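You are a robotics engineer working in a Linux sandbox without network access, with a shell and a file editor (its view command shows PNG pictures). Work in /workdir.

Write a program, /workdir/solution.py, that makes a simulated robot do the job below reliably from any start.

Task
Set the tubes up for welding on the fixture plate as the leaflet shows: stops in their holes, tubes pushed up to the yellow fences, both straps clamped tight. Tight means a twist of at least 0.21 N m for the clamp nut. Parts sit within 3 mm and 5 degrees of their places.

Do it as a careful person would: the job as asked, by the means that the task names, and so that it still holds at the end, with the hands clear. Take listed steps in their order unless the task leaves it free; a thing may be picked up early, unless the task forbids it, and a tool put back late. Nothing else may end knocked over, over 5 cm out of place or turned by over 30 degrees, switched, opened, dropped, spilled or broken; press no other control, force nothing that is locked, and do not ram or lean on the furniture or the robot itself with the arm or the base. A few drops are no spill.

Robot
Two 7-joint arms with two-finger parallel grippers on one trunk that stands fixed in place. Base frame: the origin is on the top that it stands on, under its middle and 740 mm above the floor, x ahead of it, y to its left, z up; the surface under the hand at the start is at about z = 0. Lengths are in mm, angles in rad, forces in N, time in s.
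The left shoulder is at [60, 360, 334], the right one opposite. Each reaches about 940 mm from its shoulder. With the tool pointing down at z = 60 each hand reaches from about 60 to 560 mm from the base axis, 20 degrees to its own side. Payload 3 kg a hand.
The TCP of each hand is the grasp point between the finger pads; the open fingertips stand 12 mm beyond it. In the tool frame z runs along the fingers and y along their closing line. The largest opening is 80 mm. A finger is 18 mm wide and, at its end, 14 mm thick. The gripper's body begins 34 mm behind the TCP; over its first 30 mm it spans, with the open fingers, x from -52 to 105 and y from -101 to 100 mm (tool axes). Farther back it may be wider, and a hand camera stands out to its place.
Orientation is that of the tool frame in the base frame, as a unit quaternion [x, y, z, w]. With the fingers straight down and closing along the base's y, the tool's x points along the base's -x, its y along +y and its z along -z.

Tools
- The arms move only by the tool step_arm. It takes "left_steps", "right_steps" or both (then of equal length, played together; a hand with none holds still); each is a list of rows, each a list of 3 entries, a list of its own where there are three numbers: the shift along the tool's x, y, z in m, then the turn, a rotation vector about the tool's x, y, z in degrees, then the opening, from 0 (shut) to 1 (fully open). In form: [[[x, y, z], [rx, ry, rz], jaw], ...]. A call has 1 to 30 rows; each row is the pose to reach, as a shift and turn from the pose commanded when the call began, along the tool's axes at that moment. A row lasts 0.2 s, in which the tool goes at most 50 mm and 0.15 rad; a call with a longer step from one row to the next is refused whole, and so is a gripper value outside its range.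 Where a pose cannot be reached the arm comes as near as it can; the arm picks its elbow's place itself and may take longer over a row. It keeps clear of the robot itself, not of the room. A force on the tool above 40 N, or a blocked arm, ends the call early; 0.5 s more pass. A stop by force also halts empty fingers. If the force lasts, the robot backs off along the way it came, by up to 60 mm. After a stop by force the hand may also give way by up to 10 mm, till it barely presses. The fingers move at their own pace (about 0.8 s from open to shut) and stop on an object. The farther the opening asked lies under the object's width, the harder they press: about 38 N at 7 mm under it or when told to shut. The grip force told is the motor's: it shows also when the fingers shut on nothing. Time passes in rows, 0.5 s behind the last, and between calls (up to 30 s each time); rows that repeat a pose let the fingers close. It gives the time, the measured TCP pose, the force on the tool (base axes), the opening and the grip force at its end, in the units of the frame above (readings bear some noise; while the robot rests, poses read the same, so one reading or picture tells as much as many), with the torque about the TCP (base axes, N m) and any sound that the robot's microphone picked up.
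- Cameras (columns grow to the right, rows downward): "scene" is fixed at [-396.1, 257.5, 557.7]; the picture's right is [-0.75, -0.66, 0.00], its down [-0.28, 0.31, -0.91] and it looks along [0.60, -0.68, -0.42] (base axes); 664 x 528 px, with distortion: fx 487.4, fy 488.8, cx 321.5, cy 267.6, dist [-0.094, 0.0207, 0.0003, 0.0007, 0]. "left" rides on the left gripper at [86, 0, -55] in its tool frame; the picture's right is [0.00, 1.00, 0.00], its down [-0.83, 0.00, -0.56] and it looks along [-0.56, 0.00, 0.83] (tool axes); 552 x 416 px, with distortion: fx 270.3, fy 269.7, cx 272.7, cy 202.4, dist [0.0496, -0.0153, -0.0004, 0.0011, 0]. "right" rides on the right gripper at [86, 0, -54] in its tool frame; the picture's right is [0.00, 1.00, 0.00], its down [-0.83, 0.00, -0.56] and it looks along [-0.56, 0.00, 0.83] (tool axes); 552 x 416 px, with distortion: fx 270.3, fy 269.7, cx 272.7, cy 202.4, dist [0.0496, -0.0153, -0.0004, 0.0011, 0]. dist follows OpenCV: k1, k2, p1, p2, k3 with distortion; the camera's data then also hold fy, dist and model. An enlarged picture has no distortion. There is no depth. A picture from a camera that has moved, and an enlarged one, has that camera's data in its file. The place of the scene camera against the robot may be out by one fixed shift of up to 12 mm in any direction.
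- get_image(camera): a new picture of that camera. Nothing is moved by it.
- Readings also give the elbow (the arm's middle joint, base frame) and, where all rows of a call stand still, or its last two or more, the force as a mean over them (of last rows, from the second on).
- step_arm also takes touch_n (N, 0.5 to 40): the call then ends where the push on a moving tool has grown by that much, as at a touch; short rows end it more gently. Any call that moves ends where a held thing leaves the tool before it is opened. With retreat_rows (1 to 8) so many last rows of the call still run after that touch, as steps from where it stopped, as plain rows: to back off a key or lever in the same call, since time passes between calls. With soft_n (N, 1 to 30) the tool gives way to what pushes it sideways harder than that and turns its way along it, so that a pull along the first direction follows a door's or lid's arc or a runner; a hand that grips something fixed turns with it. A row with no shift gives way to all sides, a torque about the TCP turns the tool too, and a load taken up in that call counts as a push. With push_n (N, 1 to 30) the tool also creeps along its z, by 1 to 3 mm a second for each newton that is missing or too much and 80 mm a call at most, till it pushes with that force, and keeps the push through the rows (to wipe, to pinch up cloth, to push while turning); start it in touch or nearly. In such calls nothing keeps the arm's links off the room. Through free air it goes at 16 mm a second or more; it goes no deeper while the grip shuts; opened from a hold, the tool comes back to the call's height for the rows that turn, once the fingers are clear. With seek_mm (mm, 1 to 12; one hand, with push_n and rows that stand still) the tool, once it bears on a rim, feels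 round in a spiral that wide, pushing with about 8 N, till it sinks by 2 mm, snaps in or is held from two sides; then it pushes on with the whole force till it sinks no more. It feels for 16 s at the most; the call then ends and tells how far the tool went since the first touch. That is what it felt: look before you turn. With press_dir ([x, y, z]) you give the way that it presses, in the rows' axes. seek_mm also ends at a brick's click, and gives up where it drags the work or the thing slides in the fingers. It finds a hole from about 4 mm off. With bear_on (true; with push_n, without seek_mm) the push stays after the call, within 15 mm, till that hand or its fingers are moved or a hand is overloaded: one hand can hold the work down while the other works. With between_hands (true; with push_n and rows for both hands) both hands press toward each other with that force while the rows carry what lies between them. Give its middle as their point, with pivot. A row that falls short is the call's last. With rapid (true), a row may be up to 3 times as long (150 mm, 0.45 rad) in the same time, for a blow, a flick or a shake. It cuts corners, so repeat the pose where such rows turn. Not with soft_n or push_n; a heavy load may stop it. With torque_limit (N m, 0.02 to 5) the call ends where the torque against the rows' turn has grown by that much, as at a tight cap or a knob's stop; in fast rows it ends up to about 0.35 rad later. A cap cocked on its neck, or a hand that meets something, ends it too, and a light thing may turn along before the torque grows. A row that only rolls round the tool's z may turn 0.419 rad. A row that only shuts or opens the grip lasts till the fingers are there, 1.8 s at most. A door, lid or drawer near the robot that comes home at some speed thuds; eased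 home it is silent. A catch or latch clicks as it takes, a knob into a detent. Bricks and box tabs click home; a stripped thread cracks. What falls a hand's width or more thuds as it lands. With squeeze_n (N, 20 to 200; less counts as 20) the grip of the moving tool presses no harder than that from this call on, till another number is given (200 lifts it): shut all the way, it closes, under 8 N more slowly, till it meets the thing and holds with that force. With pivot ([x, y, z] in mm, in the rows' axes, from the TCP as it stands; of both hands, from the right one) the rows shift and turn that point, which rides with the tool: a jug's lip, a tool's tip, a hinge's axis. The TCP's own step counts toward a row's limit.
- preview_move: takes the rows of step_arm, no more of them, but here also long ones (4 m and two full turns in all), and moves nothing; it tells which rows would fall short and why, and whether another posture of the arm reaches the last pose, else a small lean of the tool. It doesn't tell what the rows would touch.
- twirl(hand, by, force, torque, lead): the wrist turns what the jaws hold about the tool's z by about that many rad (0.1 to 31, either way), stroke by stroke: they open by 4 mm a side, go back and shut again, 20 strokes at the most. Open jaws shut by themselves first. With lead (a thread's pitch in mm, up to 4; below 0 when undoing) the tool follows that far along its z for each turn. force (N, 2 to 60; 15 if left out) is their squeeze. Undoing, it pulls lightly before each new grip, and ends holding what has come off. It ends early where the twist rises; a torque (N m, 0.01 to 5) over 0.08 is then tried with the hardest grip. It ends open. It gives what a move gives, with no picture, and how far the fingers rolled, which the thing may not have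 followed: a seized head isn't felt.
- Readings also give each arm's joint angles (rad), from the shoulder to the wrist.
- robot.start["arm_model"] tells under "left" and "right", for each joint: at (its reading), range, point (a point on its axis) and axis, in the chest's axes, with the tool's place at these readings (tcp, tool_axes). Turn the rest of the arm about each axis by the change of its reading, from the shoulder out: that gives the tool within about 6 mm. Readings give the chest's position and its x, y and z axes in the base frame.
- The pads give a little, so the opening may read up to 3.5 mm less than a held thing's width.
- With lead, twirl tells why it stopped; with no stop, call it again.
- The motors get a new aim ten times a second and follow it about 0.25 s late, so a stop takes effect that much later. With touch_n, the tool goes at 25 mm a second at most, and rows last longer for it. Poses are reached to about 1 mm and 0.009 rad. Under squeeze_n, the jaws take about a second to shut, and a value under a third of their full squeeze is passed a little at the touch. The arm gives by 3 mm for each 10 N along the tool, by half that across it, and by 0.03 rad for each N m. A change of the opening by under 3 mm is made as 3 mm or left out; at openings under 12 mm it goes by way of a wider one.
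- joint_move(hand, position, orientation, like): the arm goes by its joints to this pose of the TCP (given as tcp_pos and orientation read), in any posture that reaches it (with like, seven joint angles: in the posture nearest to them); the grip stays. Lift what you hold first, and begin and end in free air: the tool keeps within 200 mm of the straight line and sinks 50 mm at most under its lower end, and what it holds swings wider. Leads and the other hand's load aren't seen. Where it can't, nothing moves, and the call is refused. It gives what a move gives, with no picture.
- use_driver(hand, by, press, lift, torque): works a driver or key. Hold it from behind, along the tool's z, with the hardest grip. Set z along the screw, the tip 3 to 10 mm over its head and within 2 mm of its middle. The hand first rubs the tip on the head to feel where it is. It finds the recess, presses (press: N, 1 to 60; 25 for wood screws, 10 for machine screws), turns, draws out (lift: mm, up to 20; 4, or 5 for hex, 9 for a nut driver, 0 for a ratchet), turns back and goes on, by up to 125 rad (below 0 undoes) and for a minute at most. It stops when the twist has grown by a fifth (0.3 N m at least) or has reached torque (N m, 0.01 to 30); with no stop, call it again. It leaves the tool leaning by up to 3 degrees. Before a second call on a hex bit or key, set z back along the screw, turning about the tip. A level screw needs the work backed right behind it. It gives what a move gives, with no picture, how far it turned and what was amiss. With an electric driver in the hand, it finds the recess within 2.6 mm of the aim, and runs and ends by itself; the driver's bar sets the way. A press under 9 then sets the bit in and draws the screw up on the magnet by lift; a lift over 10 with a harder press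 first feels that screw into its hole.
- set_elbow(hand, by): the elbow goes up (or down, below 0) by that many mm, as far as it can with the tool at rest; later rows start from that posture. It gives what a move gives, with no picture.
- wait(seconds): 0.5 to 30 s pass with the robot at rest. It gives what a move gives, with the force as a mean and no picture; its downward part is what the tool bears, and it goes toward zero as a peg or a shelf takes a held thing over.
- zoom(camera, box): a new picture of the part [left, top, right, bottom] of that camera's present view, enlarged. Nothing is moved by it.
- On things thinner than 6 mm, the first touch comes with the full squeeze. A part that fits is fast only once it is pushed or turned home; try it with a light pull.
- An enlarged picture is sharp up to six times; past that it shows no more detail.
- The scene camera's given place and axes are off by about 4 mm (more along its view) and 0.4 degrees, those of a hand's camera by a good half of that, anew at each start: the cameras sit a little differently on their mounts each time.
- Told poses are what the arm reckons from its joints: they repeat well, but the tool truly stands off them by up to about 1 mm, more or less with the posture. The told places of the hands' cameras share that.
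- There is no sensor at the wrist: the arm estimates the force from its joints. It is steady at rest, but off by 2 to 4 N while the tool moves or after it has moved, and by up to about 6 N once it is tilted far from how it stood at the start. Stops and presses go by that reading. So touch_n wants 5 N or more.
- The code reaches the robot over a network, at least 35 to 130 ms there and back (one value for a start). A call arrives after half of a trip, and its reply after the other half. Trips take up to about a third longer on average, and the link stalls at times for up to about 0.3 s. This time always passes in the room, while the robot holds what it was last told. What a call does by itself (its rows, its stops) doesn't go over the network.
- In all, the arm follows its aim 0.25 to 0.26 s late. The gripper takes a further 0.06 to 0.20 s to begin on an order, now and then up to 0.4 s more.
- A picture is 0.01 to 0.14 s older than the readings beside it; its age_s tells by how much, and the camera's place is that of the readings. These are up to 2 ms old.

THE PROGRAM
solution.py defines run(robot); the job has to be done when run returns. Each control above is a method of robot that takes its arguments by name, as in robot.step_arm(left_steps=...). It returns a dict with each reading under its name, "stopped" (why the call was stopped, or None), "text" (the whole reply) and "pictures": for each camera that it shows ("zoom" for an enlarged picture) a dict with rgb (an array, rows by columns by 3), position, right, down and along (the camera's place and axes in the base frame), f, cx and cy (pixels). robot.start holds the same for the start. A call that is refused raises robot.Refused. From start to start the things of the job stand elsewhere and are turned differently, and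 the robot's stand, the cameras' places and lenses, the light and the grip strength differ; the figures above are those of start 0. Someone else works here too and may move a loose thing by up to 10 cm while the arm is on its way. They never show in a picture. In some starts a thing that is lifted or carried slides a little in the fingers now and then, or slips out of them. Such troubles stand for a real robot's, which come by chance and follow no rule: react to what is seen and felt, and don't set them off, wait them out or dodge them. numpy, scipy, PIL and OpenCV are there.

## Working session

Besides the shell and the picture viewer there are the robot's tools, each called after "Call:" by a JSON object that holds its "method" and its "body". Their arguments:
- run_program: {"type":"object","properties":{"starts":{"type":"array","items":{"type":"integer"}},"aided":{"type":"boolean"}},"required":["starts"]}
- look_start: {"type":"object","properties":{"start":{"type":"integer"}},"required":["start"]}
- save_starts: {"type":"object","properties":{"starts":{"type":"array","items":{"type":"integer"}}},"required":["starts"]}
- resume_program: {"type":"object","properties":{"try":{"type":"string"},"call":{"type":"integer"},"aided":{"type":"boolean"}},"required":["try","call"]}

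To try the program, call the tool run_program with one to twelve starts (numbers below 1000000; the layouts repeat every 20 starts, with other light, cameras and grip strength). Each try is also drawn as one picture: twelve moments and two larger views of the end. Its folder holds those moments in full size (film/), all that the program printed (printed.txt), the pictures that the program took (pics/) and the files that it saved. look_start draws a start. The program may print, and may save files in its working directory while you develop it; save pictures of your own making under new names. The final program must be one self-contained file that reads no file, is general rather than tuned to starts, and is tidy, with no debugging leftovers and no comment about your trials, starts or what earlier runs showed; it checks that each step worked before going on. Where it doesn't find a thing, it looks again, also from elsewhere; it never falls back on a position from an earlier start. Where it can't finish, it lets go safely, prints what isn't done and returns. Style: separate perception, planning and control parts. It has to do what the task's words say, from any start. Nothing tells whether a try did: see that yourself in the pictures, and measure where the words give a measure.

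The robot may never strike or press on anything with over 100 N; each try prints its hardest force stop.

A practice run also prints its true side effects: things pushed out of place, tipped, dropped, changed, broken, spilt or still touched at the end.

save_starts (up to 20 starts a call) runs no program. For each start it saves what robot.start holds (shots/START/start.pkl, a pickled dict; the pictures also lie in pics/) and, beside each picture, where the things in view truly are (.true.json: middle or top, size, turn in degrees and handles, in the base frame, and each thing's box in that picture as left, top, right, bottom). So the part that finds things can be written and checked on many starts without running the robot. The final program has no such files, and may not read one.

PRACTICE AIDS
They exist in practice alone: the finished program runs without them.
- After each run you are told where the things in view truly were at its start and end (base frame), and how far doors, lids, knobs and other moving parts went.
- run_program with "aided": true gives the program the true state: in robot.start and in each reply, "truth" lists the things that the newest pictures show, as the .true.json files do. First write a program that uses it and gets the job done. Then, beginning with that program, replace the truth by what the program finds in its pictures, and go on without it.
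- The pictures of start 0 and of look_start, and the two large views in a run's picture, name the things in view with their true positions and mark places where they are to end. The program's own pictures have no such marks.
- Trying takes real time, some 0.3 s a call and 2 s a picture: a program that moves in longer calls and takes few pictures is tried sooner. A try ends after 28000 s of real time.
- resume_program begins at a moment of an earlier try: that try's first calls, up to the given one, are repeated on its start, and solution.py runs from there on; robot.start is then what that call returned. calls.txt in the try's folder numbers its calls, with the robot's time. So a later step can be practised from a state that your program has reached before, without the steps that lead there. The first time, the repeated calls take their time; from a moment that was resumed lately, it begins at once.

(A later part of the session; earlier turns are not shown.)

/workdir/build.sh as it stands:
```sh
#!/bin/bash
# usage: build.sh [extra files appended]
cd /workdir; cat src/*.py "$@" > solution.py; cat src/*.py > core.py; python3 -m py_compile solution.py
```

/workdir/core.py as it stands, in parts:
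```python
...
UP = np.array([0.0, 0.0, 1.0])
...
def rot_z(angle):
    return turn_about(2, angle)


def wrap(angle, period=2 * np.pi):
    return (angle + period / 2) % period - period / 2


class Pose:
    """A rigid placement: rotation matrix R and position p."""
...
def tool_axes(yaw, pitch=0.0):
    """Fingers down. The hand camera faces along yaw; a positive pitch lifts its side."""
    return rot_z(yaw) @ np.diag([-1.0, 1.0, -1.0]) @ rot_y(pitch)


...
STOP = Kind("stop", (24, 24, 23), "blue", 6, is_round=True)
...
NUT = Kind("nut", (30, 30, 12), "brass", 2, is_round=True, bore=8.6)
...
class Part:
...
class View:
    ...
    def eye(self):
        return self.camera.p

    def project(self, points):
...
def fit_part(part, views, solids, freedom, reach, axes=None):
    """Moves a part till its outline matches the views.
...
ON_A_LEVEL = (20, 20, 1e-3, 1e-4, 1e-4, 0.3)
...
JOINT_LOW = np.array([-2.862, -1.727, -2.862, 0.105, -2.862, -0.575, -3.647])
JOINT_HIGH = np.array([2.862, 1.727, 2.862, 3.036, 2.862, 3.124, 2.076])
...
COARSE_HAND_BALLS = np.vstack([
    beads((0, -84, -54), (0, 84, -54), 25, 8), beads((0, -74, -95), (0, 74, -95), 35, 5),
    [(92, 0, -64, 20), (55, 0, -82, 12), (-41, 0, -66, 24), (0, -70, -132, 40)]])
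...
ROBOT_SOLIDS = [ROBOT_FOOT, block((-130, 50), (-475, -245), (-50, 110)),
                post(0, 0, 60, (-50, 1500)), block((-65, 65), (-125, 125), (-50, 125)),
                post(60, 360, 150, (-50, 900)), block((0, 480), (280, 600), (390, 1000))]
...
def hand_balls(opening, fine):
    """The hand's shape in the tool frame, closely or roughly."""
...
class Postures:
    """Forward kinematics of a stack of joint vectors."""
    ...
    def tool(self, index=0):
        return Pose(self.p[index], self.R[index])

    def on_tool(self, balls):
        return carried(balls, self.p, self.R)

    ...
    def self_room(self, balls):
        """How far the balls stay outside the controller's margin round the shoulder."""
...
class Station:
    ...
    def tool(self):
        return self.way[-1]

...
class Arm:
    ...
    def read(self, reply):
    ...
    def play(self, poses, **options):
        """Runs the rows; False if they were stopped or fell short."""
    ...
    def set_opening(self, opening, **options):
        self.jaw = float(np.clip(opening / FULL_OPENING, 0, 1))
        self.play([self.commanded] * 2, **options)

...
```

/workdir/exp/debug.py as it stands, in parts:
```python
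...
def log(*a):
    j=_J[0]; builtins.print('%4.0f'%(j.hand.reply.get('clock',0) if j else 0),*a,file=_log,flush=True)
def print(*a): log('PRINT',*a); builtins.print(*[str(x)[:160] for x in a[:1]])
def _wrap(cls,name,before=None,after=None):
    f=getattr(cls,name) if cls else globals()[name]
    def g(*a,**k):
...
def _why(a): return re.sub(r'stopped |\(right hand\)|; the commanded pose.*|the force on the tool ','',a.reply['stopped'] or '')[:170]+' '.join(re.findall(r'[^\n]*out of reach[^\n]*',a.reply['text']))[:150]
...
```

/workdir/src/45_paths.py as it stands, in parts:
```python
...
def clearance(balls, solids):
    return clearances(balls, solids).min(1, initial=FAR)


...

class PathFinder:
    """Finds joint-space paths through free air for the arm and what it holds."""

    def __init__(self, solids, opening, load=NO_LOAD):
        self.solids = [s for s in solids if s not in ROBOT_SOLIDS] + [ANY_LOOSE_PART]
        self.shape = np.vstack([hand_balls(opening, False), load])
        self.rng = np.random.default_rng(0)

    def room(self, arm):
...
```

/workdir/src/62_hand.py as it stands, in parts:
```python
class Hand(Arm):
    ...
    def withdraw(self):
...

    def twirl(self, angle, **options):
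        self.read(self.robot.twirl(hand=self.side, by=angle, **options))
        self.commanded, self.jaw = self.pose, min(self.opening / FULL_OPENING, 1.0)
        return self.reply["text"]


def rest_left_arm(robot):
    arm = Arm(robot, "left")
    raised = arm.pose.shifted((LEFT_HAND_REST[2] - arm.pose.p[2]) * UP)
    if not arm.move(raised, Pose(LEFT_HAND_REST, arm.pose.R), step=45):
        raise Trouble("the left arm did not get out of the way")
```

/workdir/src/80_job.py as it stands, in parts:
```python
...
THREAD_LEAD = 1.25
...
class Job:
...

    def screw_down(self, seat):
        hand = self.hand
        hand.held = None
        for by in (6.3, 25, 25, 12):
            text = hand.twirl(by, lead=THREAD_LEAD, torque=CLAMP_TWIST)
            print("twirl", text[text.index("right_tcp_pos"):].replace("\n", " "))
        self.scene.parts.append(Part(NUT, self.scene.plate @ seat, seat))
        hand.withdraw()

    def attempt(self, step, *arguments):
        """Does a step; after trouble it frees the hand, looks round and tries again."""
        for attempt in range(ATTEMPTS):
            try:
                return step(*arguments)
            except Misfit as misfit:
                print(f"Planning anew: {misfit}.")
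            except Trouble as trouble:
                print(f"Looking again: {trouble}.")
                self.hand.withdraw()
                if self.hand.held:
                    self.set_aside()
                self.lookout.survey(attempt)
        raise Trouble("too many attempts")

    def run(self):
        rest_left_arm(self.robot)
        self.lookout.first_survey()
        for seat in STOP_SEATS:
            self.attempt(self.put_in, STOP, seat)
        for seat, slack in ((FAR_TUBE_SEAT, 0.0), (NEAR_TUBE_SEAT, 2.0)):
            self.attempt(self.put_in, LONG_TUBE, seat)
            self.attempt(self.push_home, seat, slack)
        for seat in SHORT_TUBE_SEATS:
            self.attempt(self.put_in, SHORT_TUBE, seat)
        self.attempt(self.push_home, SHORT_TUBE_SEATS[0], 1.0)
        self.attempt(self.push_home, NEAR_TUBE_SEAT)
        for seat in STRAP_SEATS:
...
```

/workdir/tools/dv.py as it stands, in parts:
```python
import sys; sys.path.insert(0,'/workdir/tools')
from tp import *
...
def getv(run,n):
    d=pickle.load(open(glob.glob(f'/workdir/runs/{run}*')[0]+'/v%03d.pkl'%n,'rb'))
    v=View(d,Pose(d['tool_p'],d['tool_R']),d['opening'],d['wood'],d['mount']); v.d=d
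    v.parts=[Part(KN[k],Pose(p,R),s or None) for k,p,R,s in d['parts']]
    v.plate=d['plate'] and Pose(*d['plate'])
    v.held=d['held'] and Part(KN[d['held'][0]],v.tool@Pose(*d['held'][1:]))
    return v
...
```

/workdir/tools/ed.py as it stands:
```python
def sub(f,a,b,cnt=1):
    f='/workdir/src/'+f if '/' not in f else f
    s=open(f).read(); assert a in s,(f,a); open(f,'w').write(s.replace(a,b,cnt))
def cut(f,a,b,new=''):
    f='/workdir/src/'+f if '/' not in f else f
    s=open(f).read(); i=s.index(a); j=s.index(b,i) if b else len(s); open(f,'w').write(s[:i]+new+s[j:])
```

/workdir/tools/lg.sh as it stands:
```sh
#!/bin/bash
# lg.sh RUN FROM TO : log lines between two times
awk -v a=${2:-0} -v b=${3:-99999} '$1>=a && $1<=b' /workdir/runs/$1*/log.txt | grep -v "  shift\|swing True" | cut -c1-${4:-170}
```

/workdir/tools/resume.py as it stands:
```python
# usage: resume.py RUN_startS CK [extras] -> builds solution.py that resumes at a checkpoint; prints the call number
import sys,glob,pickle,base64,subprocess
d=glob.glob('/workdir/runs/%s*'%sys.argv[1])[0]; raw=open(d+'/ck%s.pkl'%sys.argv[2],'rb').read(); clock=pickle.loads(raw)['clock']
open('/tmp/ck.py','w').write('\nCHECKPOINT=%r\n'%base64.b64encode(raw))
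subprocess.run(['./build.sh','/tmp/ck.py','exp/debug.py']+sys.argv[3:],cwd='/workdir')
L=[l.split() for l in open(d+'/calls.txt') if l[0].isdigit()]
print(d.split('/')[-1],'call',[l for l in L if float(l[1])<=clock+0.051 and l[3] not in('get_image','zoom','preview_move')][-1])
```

```bash
cd /workdir && export OMP_NUM_THREADS=1 OPENBLAS_NUM_THREADS=1; python3 tools/dv.py 025_start0 49 50; awk '$2>=528 && $2<=552' runs/025_start0/calls.txt; ls runs/025_start0/film; tools/lg.sh 025_start0 224 463 170 | grep -v "descend\|settle\|picked\|held"
```

```text
300 528.5 s joint_move
301 529.7 s joint_move
302 530.7 s joint_move
303 530.8 s get_image
304 530.9 s preview_move
305 533.1 s step_arm
306 536.3 s step_arm
307 545.0 s step_arm
308 546.1 s step_arm
309 547.8 s step_arm
310 549.2 s step_arm
311 551.6 s joint_move
00_0s.png
01_40s.png
02_74s.png
03_111s.png
04_158s.png
05_203s.png
06_284s.png
07_355s.png
08_501s.png
09_687s.png
10_765s.png
11_889s.png
 224 == put_in long tube [ 25.5 -99.5  12.5] ck7
 224 pick the long tube at (455, -91) cost 0.0 0.3 2.2 (455,-91,20.2 y-171 p0) -> (370,-473,40.2 y89 p0) open 41.0 31.0
 254   inspect v27 long tube [-20.9  -10.03   0.  ] deg -0.28
 254 shove the long tube at (370, -474) [ 0.05 10.13  0.  ] (369,-630,39.2 y89 p0) cost 0.1
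 265   play True [ 370.1 -612.5   39.9] want [ 369.18 -609.44   39.21] F [-2.4 -7.8 -2.1] 
 273   inspect v28 long tube [-20.4   -0.44   0.  ] deg -0.35
 273 shove the long tube at (370, -465) [20.39 -0.13  0.  ] (340,-440,39.2 y179 p0) cost 1.2
 287   play True [ 369.1 -439.7   39.3] want [ 370.61 -439.93   39.21] F [-5.3  0.2 -1. ] 
 293   inspect v29 long tube [-0.49 -0.64  0.  ] deg -0.38
 293 shove the long tube at (390, -465) [ 0.49 -0.    0.  ] (360,-465,39.2 y0 p0) cost 0.3
 307   play True [ 369.1 -465.2   38.9] want [ 370.45 -464.75   39.21] F [-6.9  1.7  0.2] 
 314   inspect v30 long tube [-1.46 -0.38  0.  ] deg 0.46
 314 shove the long tube at (389, -465) [1.47 0.01 0.  ] (359,-465,39.2 y0 p0) cost 0.3
 327   play True [ 369.1 -464.9   39. ] want [ 370.46 -464.78   39.21] F [-6.4  3.  -0.5] 
 334   inspect v31 long tube [-0.45 -0.42  0.  ] deg -0.34
 334 shove the long tube at (390, -465) [ 0.45 -0.    0.  ] (360,-464,39.2 y0 p0) cost 0.3
 345   play True [ 369.1 -464.9   39. ] want [ 370.45 -464.55   39.21] F [-4.8 -0.4 -1.1] 
 348 PRINT Looking again: the long tube at (391, -465) does not go home.
 370 stock v37 13s [0, 1, 2, 2, 2] plate [ 365.27 -364.75   20.21] clutter []
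 385   inspect v38 long tube [-0.42 -0.41  0.  ] deg -0.20
 385 == put_in long tube [-123.5  -99.5   12.5] ck8
 385 pick the long tube at (318, -186) cost 0.0 0.3 0.3 (318,-186,20.2 y-179 p0) -> (262,-473,40.2 y89 p0) open 41.0 41.0
 419   inspect v41 long tube [20.15 -9.    0.  ] deg 0.20
 419 shove the long tube at (262, -473) [-0.03  9.08 -0.  ] (262,-629,39.2 y90 p0) cost 0.2
 431   play True [ 262.7 -612.3   39.6] want [ 262.37 -609.45   39.21] F [-4.  -9.6 -3. ] 
 439   inspect v42 long tube [19.92 -0.41 -0.  ] deg 0.20
 439 shove the long tube at (262, -465) [-21.91  -0.07   0.  ] (292,-440,46.2 y-179 p0) cost 0.9
 455   play True [ 261.2 -439.7   46.4] want [ 259.97 -439.9    46.21] F [ 2.1 -0.3 -1.8] 
 463   inspect v43 long tube [-2.48 -0.8   0.  ] deg 0.04
 463 == put_in short tube [-49.   25.5  12.5] ck9
 463 pick the short tube at (191, -260) cost 3.4 1.6 2.9 (214,-263,29.2 y172 p0) -> (291,-340,54.7 y0 p0) open 41.0 41.0
```

View /workdir/v/t.png

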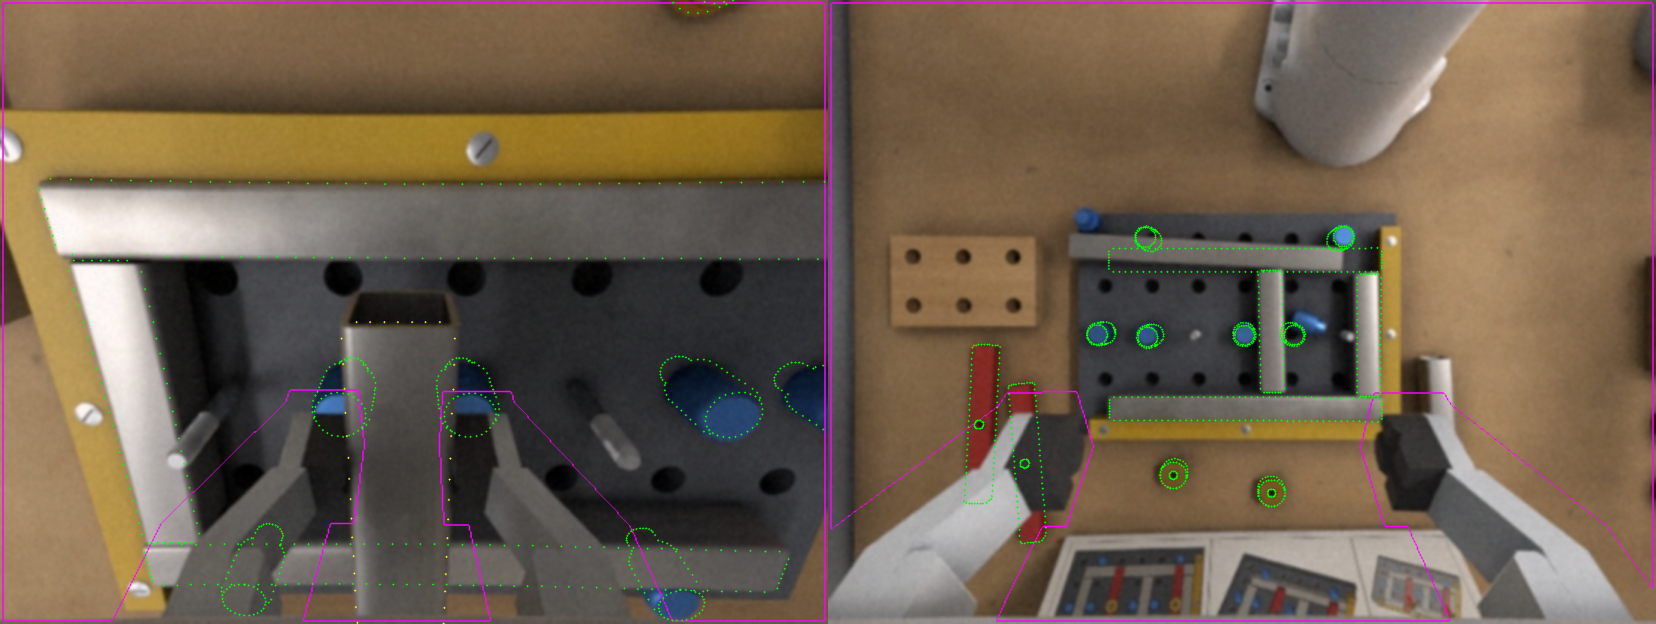

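```bash
cd /workdir && export OMP_NUM_THREADS=1 OPENBLAS_NUM_THREADS=1; tools/lg.sh 025_start5 0 99999 150 | grep "settle\|PRINT\|stock" | head -24
```

```text
  48 stock v12 26s [6, 2, 3, 2, 2] plate [ 364.44 -264.81   19.95] clutter []
  68   settle v13 stop m 0.39 s 1.00 d [ 0.24 -0.34  0.  ] at [ 418.17 -556.22   22.95] sd [0.28 0.45]
  68 PRINT Looking again: the stop at (418, -556) is no longer there.
  88 stock v19 12s [6, 2, 3, 2, 2] plate [ 364.44 -264.81   19.95] clutter []
 107   settle v20 stop m 0.35 s 1.00 d [-0.02 -0.63  0.  ] at [ 418.22 -556.62   22.95] sd [0.28 0.45]
 107 PRINT Looking again: the stop at (418, -556) is no longer there.
 128 stock v26 14s [6, 2, 3, 2, 2] plate [ 364.44 -264.81   19.95] clutter []
 148   settle v27 stop m 0.41 s 1.00 d [-0.14 -0.44  0.  ] at [ 418.35 -556.5    22.95] sd [0.28 0.44]
 148 PRINT Looking again: the stop at (418, -556) is no longer there.
 171 stock v33 14s [6, 2, 3, 2, 2] plate [ 364.44 -264.81   19.95] clutter []
 190   settle v34 stop m 0.41 s 1.00 d [-0.64 -0.76  0.  ] at [ 417.96 -556.84   22.95] sd [0.27 0.45]
 190 PRINT Looking again: the stop at (419, -556) is no longer there.
 211 stock v40 19s [6, 2, 3, 2, 2] plate [ 364.44 -264.81   19.95] clutter []
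 230   settle v41 stop m 0.41 s 1.00 d [ 0.02 -0.53  0.  ] at [ 418.33 -556.48   22.95] sd [0.28 0.45]
 230 PRINT Looking again: the stop at (418, -556) is no longer there.
 253 stock v47 24s [6, 2, 3, 2, 2] plate [ 364.44 -264.81   19.95] clutter []
 273   settle v48 stop m 0.43 s 1.00 d [ 0.34 -0.51  0.  ] at [ 418.4  -556.6    22.95] sd [0.28 0.44]
 273 PRINT Looking again: the stop at (418, -556) is no longer there.
 296 stock v54 14s [6, 2, 3, 2, 2] plate [ 364.44 -264.81   19.95] clutter []
 296 PRINT The job is not finished: too many attempts.
```

```bash
cd /workdir && export OMP_NUM_THREADS=1 OPENBLAS_NUM_THREADS=1; cat > /tmp/g.py <<'E'
import sys; sys.path.insert(0,'/workdir/tools')
from dv import *
ims=[]
for run,n,xy in (('025_start5',13,(418,-556)),('025_start0',13,None),('025_start7',13,None),('025_start9',13,None)):
    v=getv(run,n); 
    stops=[p for p in v.parts if p.kind is STOP]
    p=min(stops,key=lambda p:np.linalg.norm(p.pose.p[:2]-(v.tool.p[:2] if xy is None else xy)))
    f=fit_part(p,[v],[],ON_A_LEVEL,6.0); print(run,f.match)
    u=v.project(p.pose.p[None])[0].astype(int); sl=np.s_[u[1]-45:u[1]+45,u[0]-45:u[0]+45]
    r,b=np.moveaxis(v.chroma,-1,0)
    a=v.rgb[sl][:,:,::-1].clip(0,255).astype(np.uint8); 
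    c=cv2.applyColorMap(((b-r)[sl]/2*255).clip(0,255).astype(np.uint8),cv2.COLORMAP_JET)
    d=np.repeat((v.colours['blue'][sl]*255).astype(np.uint8)[...,None],3,2)
    ims.append(cv2.resize(np.vstack([a,c,d]),None,fx=3,fy=3,interpolation=cv2.INTER_NEAREST))
    print(v.rgb[u[1]-30:u[1]+36:5,u[0]].round().astype(int).tolist(), (b-r)[u[1]-30:u[1]+36:5,u[0]].round(2))
cv2.imwrite('/workdir/v/t.png',np.hstack(ims))
E
python3 /tmp/g.py
```

```text
025_start5 0.3877551020408163
[[35, 32, 34], [38, 36, 43], [38, 36, 44], [41, 34, 48], [44, 37, 55], [41, 47, 73], [173, 210, 222], [179, 214, 223], [186, 219, 223], [194, 223, 222], [201, 226, 223], [206, 227, 222], [34, 32, 47], [27, 22, 31]] [0.7 0.8 0.8 0.9 0.9 1.3 1.  0.9 0.9 0.9 0.8 0.8 1.  0.8]
025_start0 0.9
[[37, 52, 67], [39, 57, 71], [42, 59, 74], [41, 60, 77], [39, 61, 83], [42, 67, 95], [42, 69, 104], [41, 72, 110], [37, 66, 104], [34, 62, 100], [37, 63, 100], [37, 64, 100], [65, 63, 67], [84, 67, 45]] [ 1.1  1.1  1.1  1.1  1.2  1.3  1.4  1.5  1.5  1.5  1.5  1.5  0.6 -0.1]
025_start7 0.94
[[38, 56, 69], [35, 53, 66], [35, 54, 69], [37, 57, 73], [40, 63, 81], [45, 70, 95], [45, 73, 103], [49, 83, 120], [35, 64, 100], [36, 64, 99], [38, 66, 101], [35, 64, 98], [36, 63, 99], [72, 61, 48]] [1.1 1.1 1.2 1.2 1.2 1.3 1.3 1.4 1.5 1.5 1.5 1.5 1.5 0.2]
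025_start9 0.96
[[34, 49, 62], [34, 48, 60], [33, 48, 63], [36, 51, 68], [35, 52, 76], [39, 60, 89], [41, 65, 97], [41, 67, 104], [37, 62, 96], [38, 61, 96], [38, 62, 97], [37, 60, 94], [50, 61, 81], [94, 70, 48]] [ 1.1  1.1  1.2  1.2  1.3  1.4  1.4  1.5  1.5  1.5  1.5  1.5  1.  -0. ]
```

View /workdir/v/t.png

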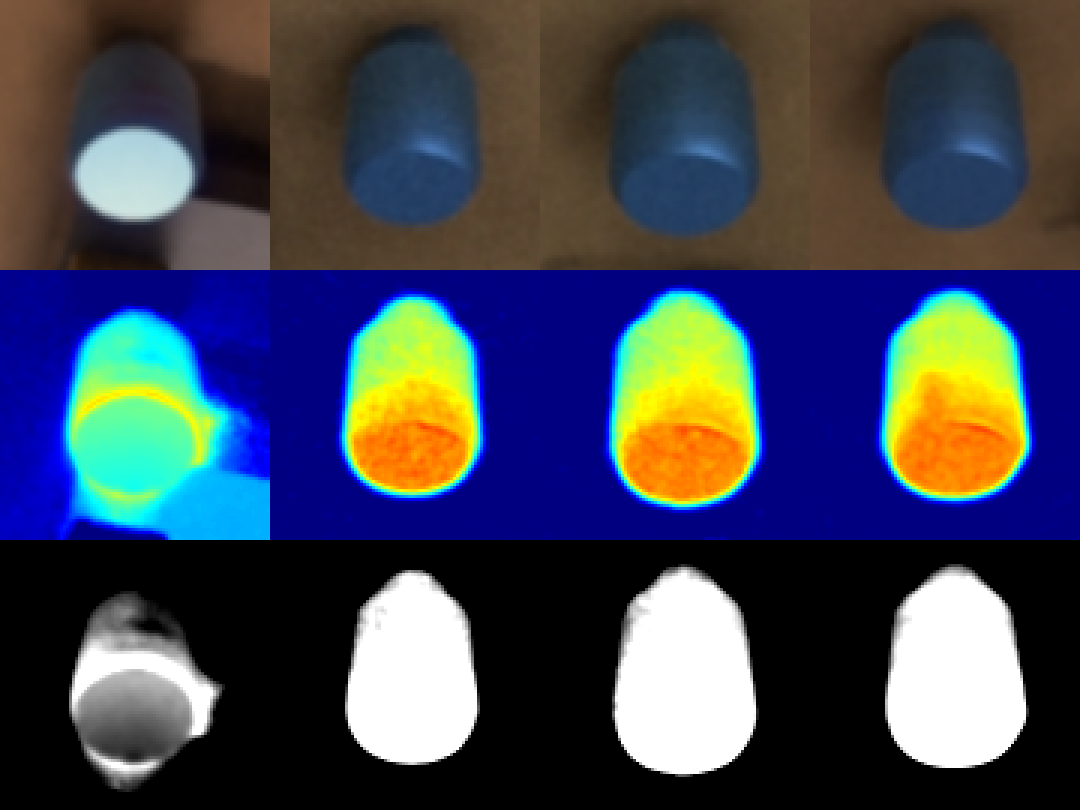

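```bash
cd /workdir && export OMP_NUM_THREADS=1 OPENBLAS_NUM_THREADS=1; cat > /tmp/e.py <<'E'
exec(open('tools/ed.py').read())
sub('45_paths.py','''class PathFinder:''','''def roll_range(joints, opening, solids):
    """By how much the hand is free to roll back and on about its own axis."""
    rolls = np.arange(-36, 37) / 10
    arm = Postures(joints + np.outer(rolls, np.eye(7)[6]))
    room = np.minimum.reduce([
        clearance(arm.on_tool(hand_balls(opening, True)), solids + ROBOT_SOLIDS),
        arm.self_room(arm.on_tool(COARSE_HAND_BALLS)),
        np.minimum(arm.q - JOINT_LOW, JOINT_HIGH - arm.q)[:, 6] * 10 - 7])
    blocked = np.r_[-3.7, rolls[room < min(2.0, room[36])], 3.7]
    return blocked[blocked < 0].max() + 0.1, blocked[blocked > 0].min() - 0.1


class PathFinder:''')
cut('62_hand.py','    def twirl(','\n\ndef rest_left_arm','''    def roll(self, centre, angle, pace, **options):
        """Turns about the upright through a point, clockwise from above, by pace rad a row."""
        start = Pose(centre, tool_axes(self.commanded.yaw + np.pi))
        turns = np.linspace(0, angle, int(abs(angle) / pace) + 2)[1:]
        return self.play([start @ Pose(R=turn) for turn in rot_z(turns)], **options)
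''')
cut('80_job.py','    def screw_down(','    def attempt(','''    def screw_down(self, seat):
        hand = self.hand
        centre = hand.commanded.p.copy()
        hand.held = None
        def show(w):
            r=hand.reply; print('%s %s T%s F%s w%.1f g%.0f q%s %s'%(w,hand.pose.p,hand.torque,hand.force,hand.opening,r['right_finger_force'],hand.joints,_why(hand)))
        show('on')
        for stroke in range(20):
            back, on = roll_range(hand.joints, 40.0, self.scene.furniture)
            if stroke:
                back = max(back, -3.4)
                hand.roll(centre, back, 0.35)
                on -= back
                hand.set_opening(0.0, squeeze_n=20)
                show('grip')
            done = not hand.roll(centre, min(on, 3.4), 0.12, push_n=5, torque_limit=0.25)
            show('turn %.1f'%on)
            centre[2] = hand.pose.p[2]
            if done and centre[2] < 73.5:
                break
            hand.set_opening(40.0)
        hand.set_opening(40.0); show('open')
        for k in range(3):
            hand.roll(centre, -0.5, 0.35)
            hand.set_opening(0.0, squeeze_n=200); show('hard')
            y=hand.pose.yaw
            for i in range(5):
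                hand.roll(centre, 0.02, 0.021); show('step %.3f'%wrap(y-hand.pose.yaw))
                if abs(hand.torque[2])>0.7: break
            hand.set_opening(40.0); show('open')
            if k==0: print(str([t for t in hand.robot.get_image(camera='right').get('truth',[]) if 'nut' in t['name']])); log(hand.reply['text'])
            if i<4: break
        self.scene.parts.append(Part(NUT, self.scene.plate @ seat, seat))
        hand.withdraw()

''')
sub('/workdir/exp/debug.py',"def print(*a): log('PRINT',*a); builtins.print(*[str(x)[:160] for x in a[:1]])","def print(*a):\n    log('PRINT',*a)\n    if a[0][:1].isupper(): builtins.print(a[0][:130])")
E
python3 /tmp/e.py; python3 tools/resume.py 025_start7 19
```

```text
025_start7 call ['478', '1069.6', 's', 'step_arm']
```

```bash
cd /workdir && echo "Job.push_home=lambda *a:None" > /tmp/nopush.py; python3 tools/resume.py 025_start7 19 /tmp/nopush.py
```

```text
025_start7 call ['478', '1069.6', 's', 'step_arm']
```

Call:
{"method": "resume_program", "body": {"try": "025_start7", "call": 478, "aided": true}}

```text
start 7: the program ran to its end; ended at 1170 s after 53 calls; force stops 1, the hardest at 45 N; side effects: none; picture: runs/026_start7/film.png
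truly, at the start (base frame, mm): long tube middle [503.0, -107.0, 13.0], turned 5.0 degrees; long tube middle [512.0, -182.0, 13.0], turned -2.0 degrees; short tube middle [331.0, -258.0, 13.0], turned 3.0 degrees; short tube middle [405.0, -820.0, 13.0], turned 0.0 degrees; round stop middle [173.0, -469.0, 17.0], turned -62.0 degrees; round stop middle [145.0, -665.0, 17.0], turned -79.0 degrees; round stop middle [398.0, -868.0, 17.0], turned -49.0 degrees; round stop middle [127.0, -572.0, 17.0], turned -104.0 degrees; round stop middle [349.0, -754.0, 17.0], turned -69.0 degrees; round stop middle [67.0, -673.0, 17.0], turned -101.0 degrees; clamp strap middle [418.0, -665.0, 6.0], turned -86.0 degrees; clamp strap middle [520.0, -758.0, 6.0], turned -85.0 degrees; clamp nut middle [475.0, -535.0, 6.0], turned -29.0 degrees; clamp nut middle [479.0, -461.0, 6.0], turned 23.0 degrees; stop block middle [260.0, -765.0, 9.0], turned -90.0 degrees; rubber glide middle [486.0, -6.0, 6.0], turned -90.0 degrees
truly, at the end (base frame, mm): long tube middle [241.0, -465.0, 33.0], turned 90.0 degrees; long tube middle [390.0, -465.0, 33.0], turned 90.0 degrees; short tube middle [315.0, -340.0, 33.0], turned 0.0 degrees; short tube middle [316.0, -440.0, 33.0], turned -180.0 degrees; short tube middle [372.0, -787.0, 13.0], turned -6.0 degrees; round stop middle [315.0, -615.0, 26.0], turned -108.0 degrees; round stop middle [315.0, -415.0, 26.0], turned -49.0 degrees; round stop middle [315.0, -565.0, 26.0], turned 85.0 degrees; round stop middle [215.0, -565.0, 26.0], turned -104.0 degrees; round stop middle [315.0, -465.0, 26.0], turned -36.0 degrees; round stop middle [215.0, -365.0, 26.0], turned 35.0 degrees; clamp strap middle [315.0, -515.0, 51.0], turned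 -93.0 degrees; clamp strap middle [316.0, -365.0, 51.0], turned -90.0 degrees; clamp nut middle [315.0, -515.0, 69.0], turned 79.0 degrees; clamp nut middle [315.0, -365.0, 63.0], turned 164.0 degrees; stop block middle [257.0, -765.0, 9.0], turned -90.0 degrees
```

```bash
cd /workdir && tools/lg.sh 026_start7 0 9999 260 | grep -v "put_in\|play"
```

```text
1081 pick the nut at (475, -534) cost 0.0 0.3 1.1 (475,-534,14.1 y0 p0) -> (315,-515,82.1 y-29 p0) open 46.0 46.0
1087   settle v1 nut m 1.00 s 1.00 d [-0.5  -0.05  0.  ] at [ 474.77 -534.16    6.08] sd [0.27 0.24]
1092   descend gap 0.2 off [ 0.23 -0.24] cmd [ 0.27 -0.06  0.18] deg 0.11 F [0.3 1.2 1.5] 
1094   picked w 29.1 F [-0.3  0.4 -1.8]
1097   held v2 m 1.00 s 0.53 d [-0.08  0.22 -0.21] deg [ 0.01  0.03 -0.  ] sd [0.53 0.42]
1102   descend gap 1.0 off [-0.11 -0.14] cmd [-0.11 -0.14  1.01] deg 0.15 F [-0.1  1.3  1.4] in row 6 : changed by as much as was asked
1102 PRINT on [ 314.5 -514.7   79.1] T[-0.11 -0.09 -0.1 ] F[-0.1  1.3  1.4] w29.1 g32 q[-1.87 -0.51  1.68  2.91  1.27  0.53 -0.88] in row 6 : changed by as much as was asked
1108 PRINT turn 2.0 [ 315.  -514.7   78.7] T[-0.37 -0.16 -0.01] F[-0.9  1.9  2. ] w29.1 g33 q[-1.84 -0.7   1.7   2.9   1.4   0.7   1.07] 
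1113 PRINT grip [ 314.1 -515.2   78.7] T[-0.13 -0.05 -0.25] F[ 0.88 -0.74 -0.42] w28.6 g20 q[-1.9  -0.19  1.6   2.97  0.86  0.25 -2.02] 
1120 PRINT turn 3.5 [ 314.5 -514.3   77.7] T[-0.01 -0.17 -0.05] F[0.4 0.1 0.6] w28.6 g20 q[-1.88 -0.5   1.7   2.91  1.28  0.52 -0.17] in row 19 : the torque grew by the amount asked
1124 PRINT grip [ 314.7 -514.7   77.9] T[-0.18 -0.36 -0.07] F[-1.59  1.46  0.88] w29.1 g18 q[-1.82 -0.11  1.46  3.    0.61  0.19 -2.23] 
1131 PRINT turn 3.8 [ 314.6 -515.4   75.5] T[-0.01 -0.11 -0.22] F[-0.9  1.3  6. ] w28.6 g19 q[-1.9  -0.54  1.72  2.9   1.32  0.55  0.71] 
1136 PRINT grip [ 314.8 -514.2   74.8] T[-0.07 -0.27 -0.09] F[-1.28  0.26  0.89] w29.7 g19 q[-1.81 -0.05  1.38  3.01  0.38  0.14 -2.06] 
1142 PRINT turn 3.8 [ 314.6 -514.8   69.5] T[-0.32  0.02 -0.14] F[3.5 1.4 1.2] w28.8 g20 q[-2.18 -0.14  1.87  2.97  0.79  0.19  0.09] in row 23 : passed its limit at 45 N (the readings are from after the stop)
1143 PRINT open [ 314.6 -514.7   69.5] T[-0.11 -0.11 -0.14] F[-0.84  0.81  3.8 ] w39.8 g0 q[-2.19 -0.14  1.87  2.97  0.79  0.19  0.09] 
1146 PRINT hard [ 314.1 -514.    69.7] T[-0.17 -0.23 -0.12] F[-2.53 -0.51  1.6 ] w28.6 g33 q[-2.26 -0.09  1.9   3.    0.59  0.14 -0.28] 
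1146 PRINT step 0.022 [ 314.1 -514.    69.7] T[-0.15 -0.19 -0.1 ] F[-1.8  0.6  1.5] w28.6 g33 q[-2.26 -0.09  1.9   2.99  0.6   0.14 -0.26] 
1147 PRINT step 0.039 [ 314.1 -514.    69.7] T[-0.1  -0.21 -0.16] F[-1.5  0.3  1.2] w28.6 g33 q[-2.26 -0.09  1.9   2.99  0.61  0.14 -0.25] 
1148 PRINT step 0.060 [ 314.1 -514.    69.7] T[-0.17 -0.18 -0.13] F[-1.3  1.   1.3] w28.6 g33 q[-2.25 -0.09  1.9   2.99  0.62  0.15 -0.24] 
1149 PRINT step 0.077 [ 314.1 -514.    69.7] T[-0.14 -0.17 -0.11] F[-1.4  1.   1.2] w28.6 g33 q[-2.25 -0.09  1.9   2.99  0.63  0.15 -0.22] 
1149 PRINT step 0.101 [ 314.1 -514.    69.7] T[-0.14 -0.05 -0.1 ] F[ 0.4  0.9 -0.1] w28.6 g33 q[-2.25 -0.1   1.9   2.99  0.64  0.15 -0.21] 
1150 PRINT open [ 314.2 -514.1   69.7] T[-0.11 -0.03 -0.12] F[0.31 0.37 0.42] w40.6 g0 q[-2.25 -0.1   1.89  2.99  0.64  0.15 -0.21] 
1150 PRINT [{'name': 'clamp nut', 'centre': [315.0, -515.0, 69.0], 'size': [30.0, 30.0, 12.0], 'yaw': 92.0, 'tilt': 0, 'foot_top_z': [63.0, 75.0]}, {'name': 'clamp nut', 'centre': [315.0, -365.0, 63.0], 'size': [30.0, 30.0, 12.0], 'yaw': 164.0, 'tilt': 0, 'foo
1150 clock: 1150.5
1153 PRINT hard [ 314.  -514.4   69.4] T[-0.02 -0.04 -0.13] F[-1.35 -1.56  0.08] w29.1 g33 q[-2.33 -0.06  1.92  3.01  0.43  0.13 -0.56] 
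1154 PRINT step 0.018 [ 314.1 -514.4   69.4] T[-0.08 -0.1  -0.12] F[-6.3  0.1  7.5] w29.1 g33 q[-2.33 -0.06  1.92  3.    0.45  0.13 -0.56] 
1154 PRINT step 0.043 [ 314.1 -514.4   69.3] T[ 0.05 -0.19 -0.14] F[-6.8  0.2  9.6] w29.1 g33 q[-2.33 -0.06  1.93  3.    0.46  0.13 -0.54] 
1155 PRINT step 0.061 [ 314.1 -514.4   69.3] T[-0.02 -0.16 -0.12] F[-6.9 -0.4  9.5] w29.1 g33 q[-2.32 -0.07  1.92  3.    0.46  0.13 -0.53] 
1156 PRINT step 0.075 [ 314.1 -514.4   69.3] T[-0.06 -0.22 -0.12] F[-7.6 -0.2  9.6] w29.1 g33 q[-2.32 -0.07  1.92  3.    0.47  0.13 -0.52] 
1157 PRINT step 0.099 [ 314.1 -514.4   69.3] T[-0.07 -0.17 -0.12] F[-6.8 -0.4  8.7] w29.1 g33 q[-2.31 -0.07  1.92  3.    0.48  0.13 -0.5 ] 
1159 PRINT open [ 314.1 -514.4   69.3] T[-0.05 -0.16 -0.15] F[-1.71  0.37  1.58] w40.3 g0 q[-2.31 -0.07  1.92  3.    0.48  0.13 -0.5 ] 
1161 PRINT hard [ 315.1 -514.7   69.5] T[-0.14 -0.06 -0.19] F[0.51 0.46 0.49] w28.8 g33 q[-2.4  -0.04  1.96  3.01  0.31  0.12 -0.88] 
1162 PRINT step 0.020 [ 315.1 -514.7   69.5] T[-0.08 -0.06 -0.15] F[ 4.4 -5.8 -2.9] w28.8 g33 q[-2.39 -0.04  1.94  3.01  0.3   0.12 -0.85] 
1163 PRINT step 0.038 [ 315.1 -514.7   69.5] T[ 0.01 -0.04 -0.17] F[ 4.4 -7.  -3. ] w28.8 g33 q[-2.38 -0.04  1.94  3.01  0.31  0.11 -0.84] 
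1163 PRINT step 0.060 [ 315.1 -514.7   69.5] T[-0.04 -0.05 -0.18] F[ 3.4 -6.1 -1.1] w28.8 g33 q[-2.4  -0.04  1.97  3.01  0.34  0.11 -0.84] 
1164 PRINT step 0.080 [ 315.1 -514.7   69.5] T[-0.02 -0.09 -0.19] F[ 4.1 -6.3 -3. ] w28.8 g33 q[-2.39 -0.05  1.96  3.01  0.34  0.11 -0.81] 
1165 PRINT step 0.096 [ 315.1 -514.8   69.5] T[-0.05 -0.06 -0.2 ] F[ 4.1 -5.9 -2.8] w28.8 g33 q[-2.38 -0.05  1.95  3.01  0.34  0.11 -0.8 ] 
1166 PRINT open [ 315.1 -514.8   69.5] T[-0.05 -0.06 -0.23] F[ 0.13  0.48 -0.5 ] w39.8 g0 q[-2.39 -0.05  1.96  3.01  0.35  0.11 -0.81] 
```

```bash
cd /workdir && export OMP_NUM_THREADS=1 OPENBLAS_NUM_THREADS=1; cat > /tmp/e.py <<'E'
exec(open('tools/ed.py').read())
cut('62_hand.py','    def roll(','\n\ndef rest_left_arm','''    def roll(self, centre, angle, pace, lead=0.0, **options):
        """Turns about the upright through a point, clockwise from above, by pace rad a row.

        It goes down by the lead for each full turn, and tells how far it has turned.
        """
        start = Pose(centre, tool_axes(self.commanded.yaw + np.pi))
        turns, before = np.linspace(0, angle, int(abs(angle) / pace) + 2)[1:], self.pose.yaw
        rows = [start @ Pose(turn * lead / (2 * np.pi) * UP, rot_z(turn)) for turn in turns]
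        self.play(rows + rows[-1:], **options)
        return wrap(before - self.pose.yaw - angle / 2) + angle / 2
''')
cut('80_job.py','    def screw_down(','    def attempt(','''    def screw_down(self, seat):
        hand = self.hand
        centre = hand.commanded.p - 1.0 * UP
        hand.held = None
        def show(w):
            r=hand.reply; t=[(t['centre'][2],t['yaw']) for t in r.get('truth',[]) if 'nut' in t['name'] and abs(t['centre'][1]-centre[1])<20]
            print('%s %s T%.2f F%s w%.1f g%.0f q%s %s %s'%(w,hand.pose.p,hand.torque[2],hand.force,hand.opening,r['right_finger_force'],hand.joints[[1,3,4,6]],t,_why(hand)[:40]))
        def truth():
            print('truth %s'%[(t['centre'][2],t['yaw']) for t in hand.robot.get_image(camera='right').get('truth',[]) if 'nut' in t['name'] and abs(t['centre'][1]-centre[1])<20])
        show('on')
        total = 0; stop=False
        for stroke in range(16):
            back, on = roll_range(hand.joints, 40.0, self.scene.furniture)
            if stroke:
                back = max(back, -3.3)
                hand.roll(centre, back, 0.35)
                on -= back
                hand.set_opening(0.0)
            on = min(on, 3.3)
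            n = 1 if total < 31 else 8
            if n > 1: show('grip')
            for i in range(n):
                a = hand.roll(centre, on/n, 0.12 if n==1 else 0.06, THREAD_LEAD, torque_limit=0.45)
                total += a; centre[2] = max(centre[2] - a*THREAD_LEAD/6.283, 71.5)
                show('turn %.2f tot %.2f'%(a,total))
                if hand.reply['stopped'] and total>25: stop=True; break
            hand.set_opening(40.0)
            if n>1 or stroke<2: show('open'); truth()
            if stop: break
        for k in range(2):
            hand.roll(centre, -0.5, 0.35)
            hand.set_opening(0.0); show('hard')
            t0=hand.torque[2]
            for i in range(6):
                a=hand.roll(centre, 0.03, 0.031); show('step %.3f'%a)
                if abs(hand.torque[2]-t0)>0.5: break
            hand.set_opening(40.0); show('open'); truth()
        self.scene.parts.append(Part(NUT, self.scene.plate @ seat, seat))
        hand.withdraw()

''')
E
python3 /tmp/e.py; python3 tools/resume.py 025_start7 19 /tmp/nopush.py
```

```text
025_start7 call ['478', '1069.6', 's', 'step_arm']
```

Call:
{"method": "resume_program", "body": {"try": "025_start7", "call": 478, "aided": true}}

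```text
start 7: the program ran to its end; ended at 1282 s after 98 calls; force stops 0; side effects: none; picture: runs/027_start7/film.png
truly, at the start (base frame, mm): long tube middle [503.0, -107.0, 13.0], turned 5.0 degrees; long tube middle [512.0, -182.0, 13.0], turned -2.0 degrees; short tube middle [331.0, -258.0, 13.0], turned 3.0 degrees; short tube middle [405.0, -820.0, 13.0], turned 0.0 degrees; round stop middle [173.0, -469.0, 17.0], turned -62.0 degrees; round stop middle [145.0, -665.0, 17.0], turned -79.0 degrees; round stop middle [398.0, -868.0, 17.0], turned -49.0 degrees; round stop middle [127.0, -572.0, 17.0], turned -104.0 degrees; round stop middle [349.0, -754.0, 17.0], turned -69.0 degrees; round stop middle [67.0, -673.0, 17.0], turned -101.0 degrees; clamp strap middle [418.0, -665.0, 6.0], turned -86.0 degrees; clamp strap middle [520.0, -758.0, 6.0], turned -85.0 degrees; clamp nut middle [475.0, -535.0, 6.0], turned -29.0 degrees; clamp nut middle [479.0, -461.0, 6.0], turned 23.0 degrees; stop block middle [260.0, -765.0, 9.0], turned -90.0 degrees; rubber glide middle [486.0, -6.0, 6.0], turned -90.0 degrees
truly, at the end (base frame, mm): long tube middle [241.0, -465.0, 33.0], turned 90.0 degrees; long tube middle [390.0, -465.0, 33.0], turned 90.0 degrees; short tube middle [315.0, -340.0, 33.0], turned 0.0 degrees; short tube middle [316.0, -440.0, 33.0], turned -180.0 degrees; short tube middle [372.0, -787.0, 13.0], turned -6.0 degrees; round stop middle [315.0, -615.0, 26.0], turned -108.0 degrees; round stop middle [315.0, -415.0, 26.0], turned -49.0 degrees; round stop middle [315.0, -565.0, 26.0], turned 85.0 degrees; round stop middle [215.0, -565.0, 26.0], turned -104.0 degrees; round stop middle [315.0, -465.0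, 26.0], turned -36.0 degrees; round stop middle [215.0, -365.0, 26.0], turned 35.0 degrees; clamp strap middle [316.0, -515.0, 51.0], turned -90.0 degrees; clamp strap middle [316.0, -365.0, 51.0], turned -90.0 degrees; clamp nut middle [315.0, -515.0, 63.0], turned -87.0 degrees; clamp nut middle [315.0, -365.0, 63.0], turned 164.0 degrees; stop block middle [257.0, -765.0, 9.0], turned -90.0 degrees
```

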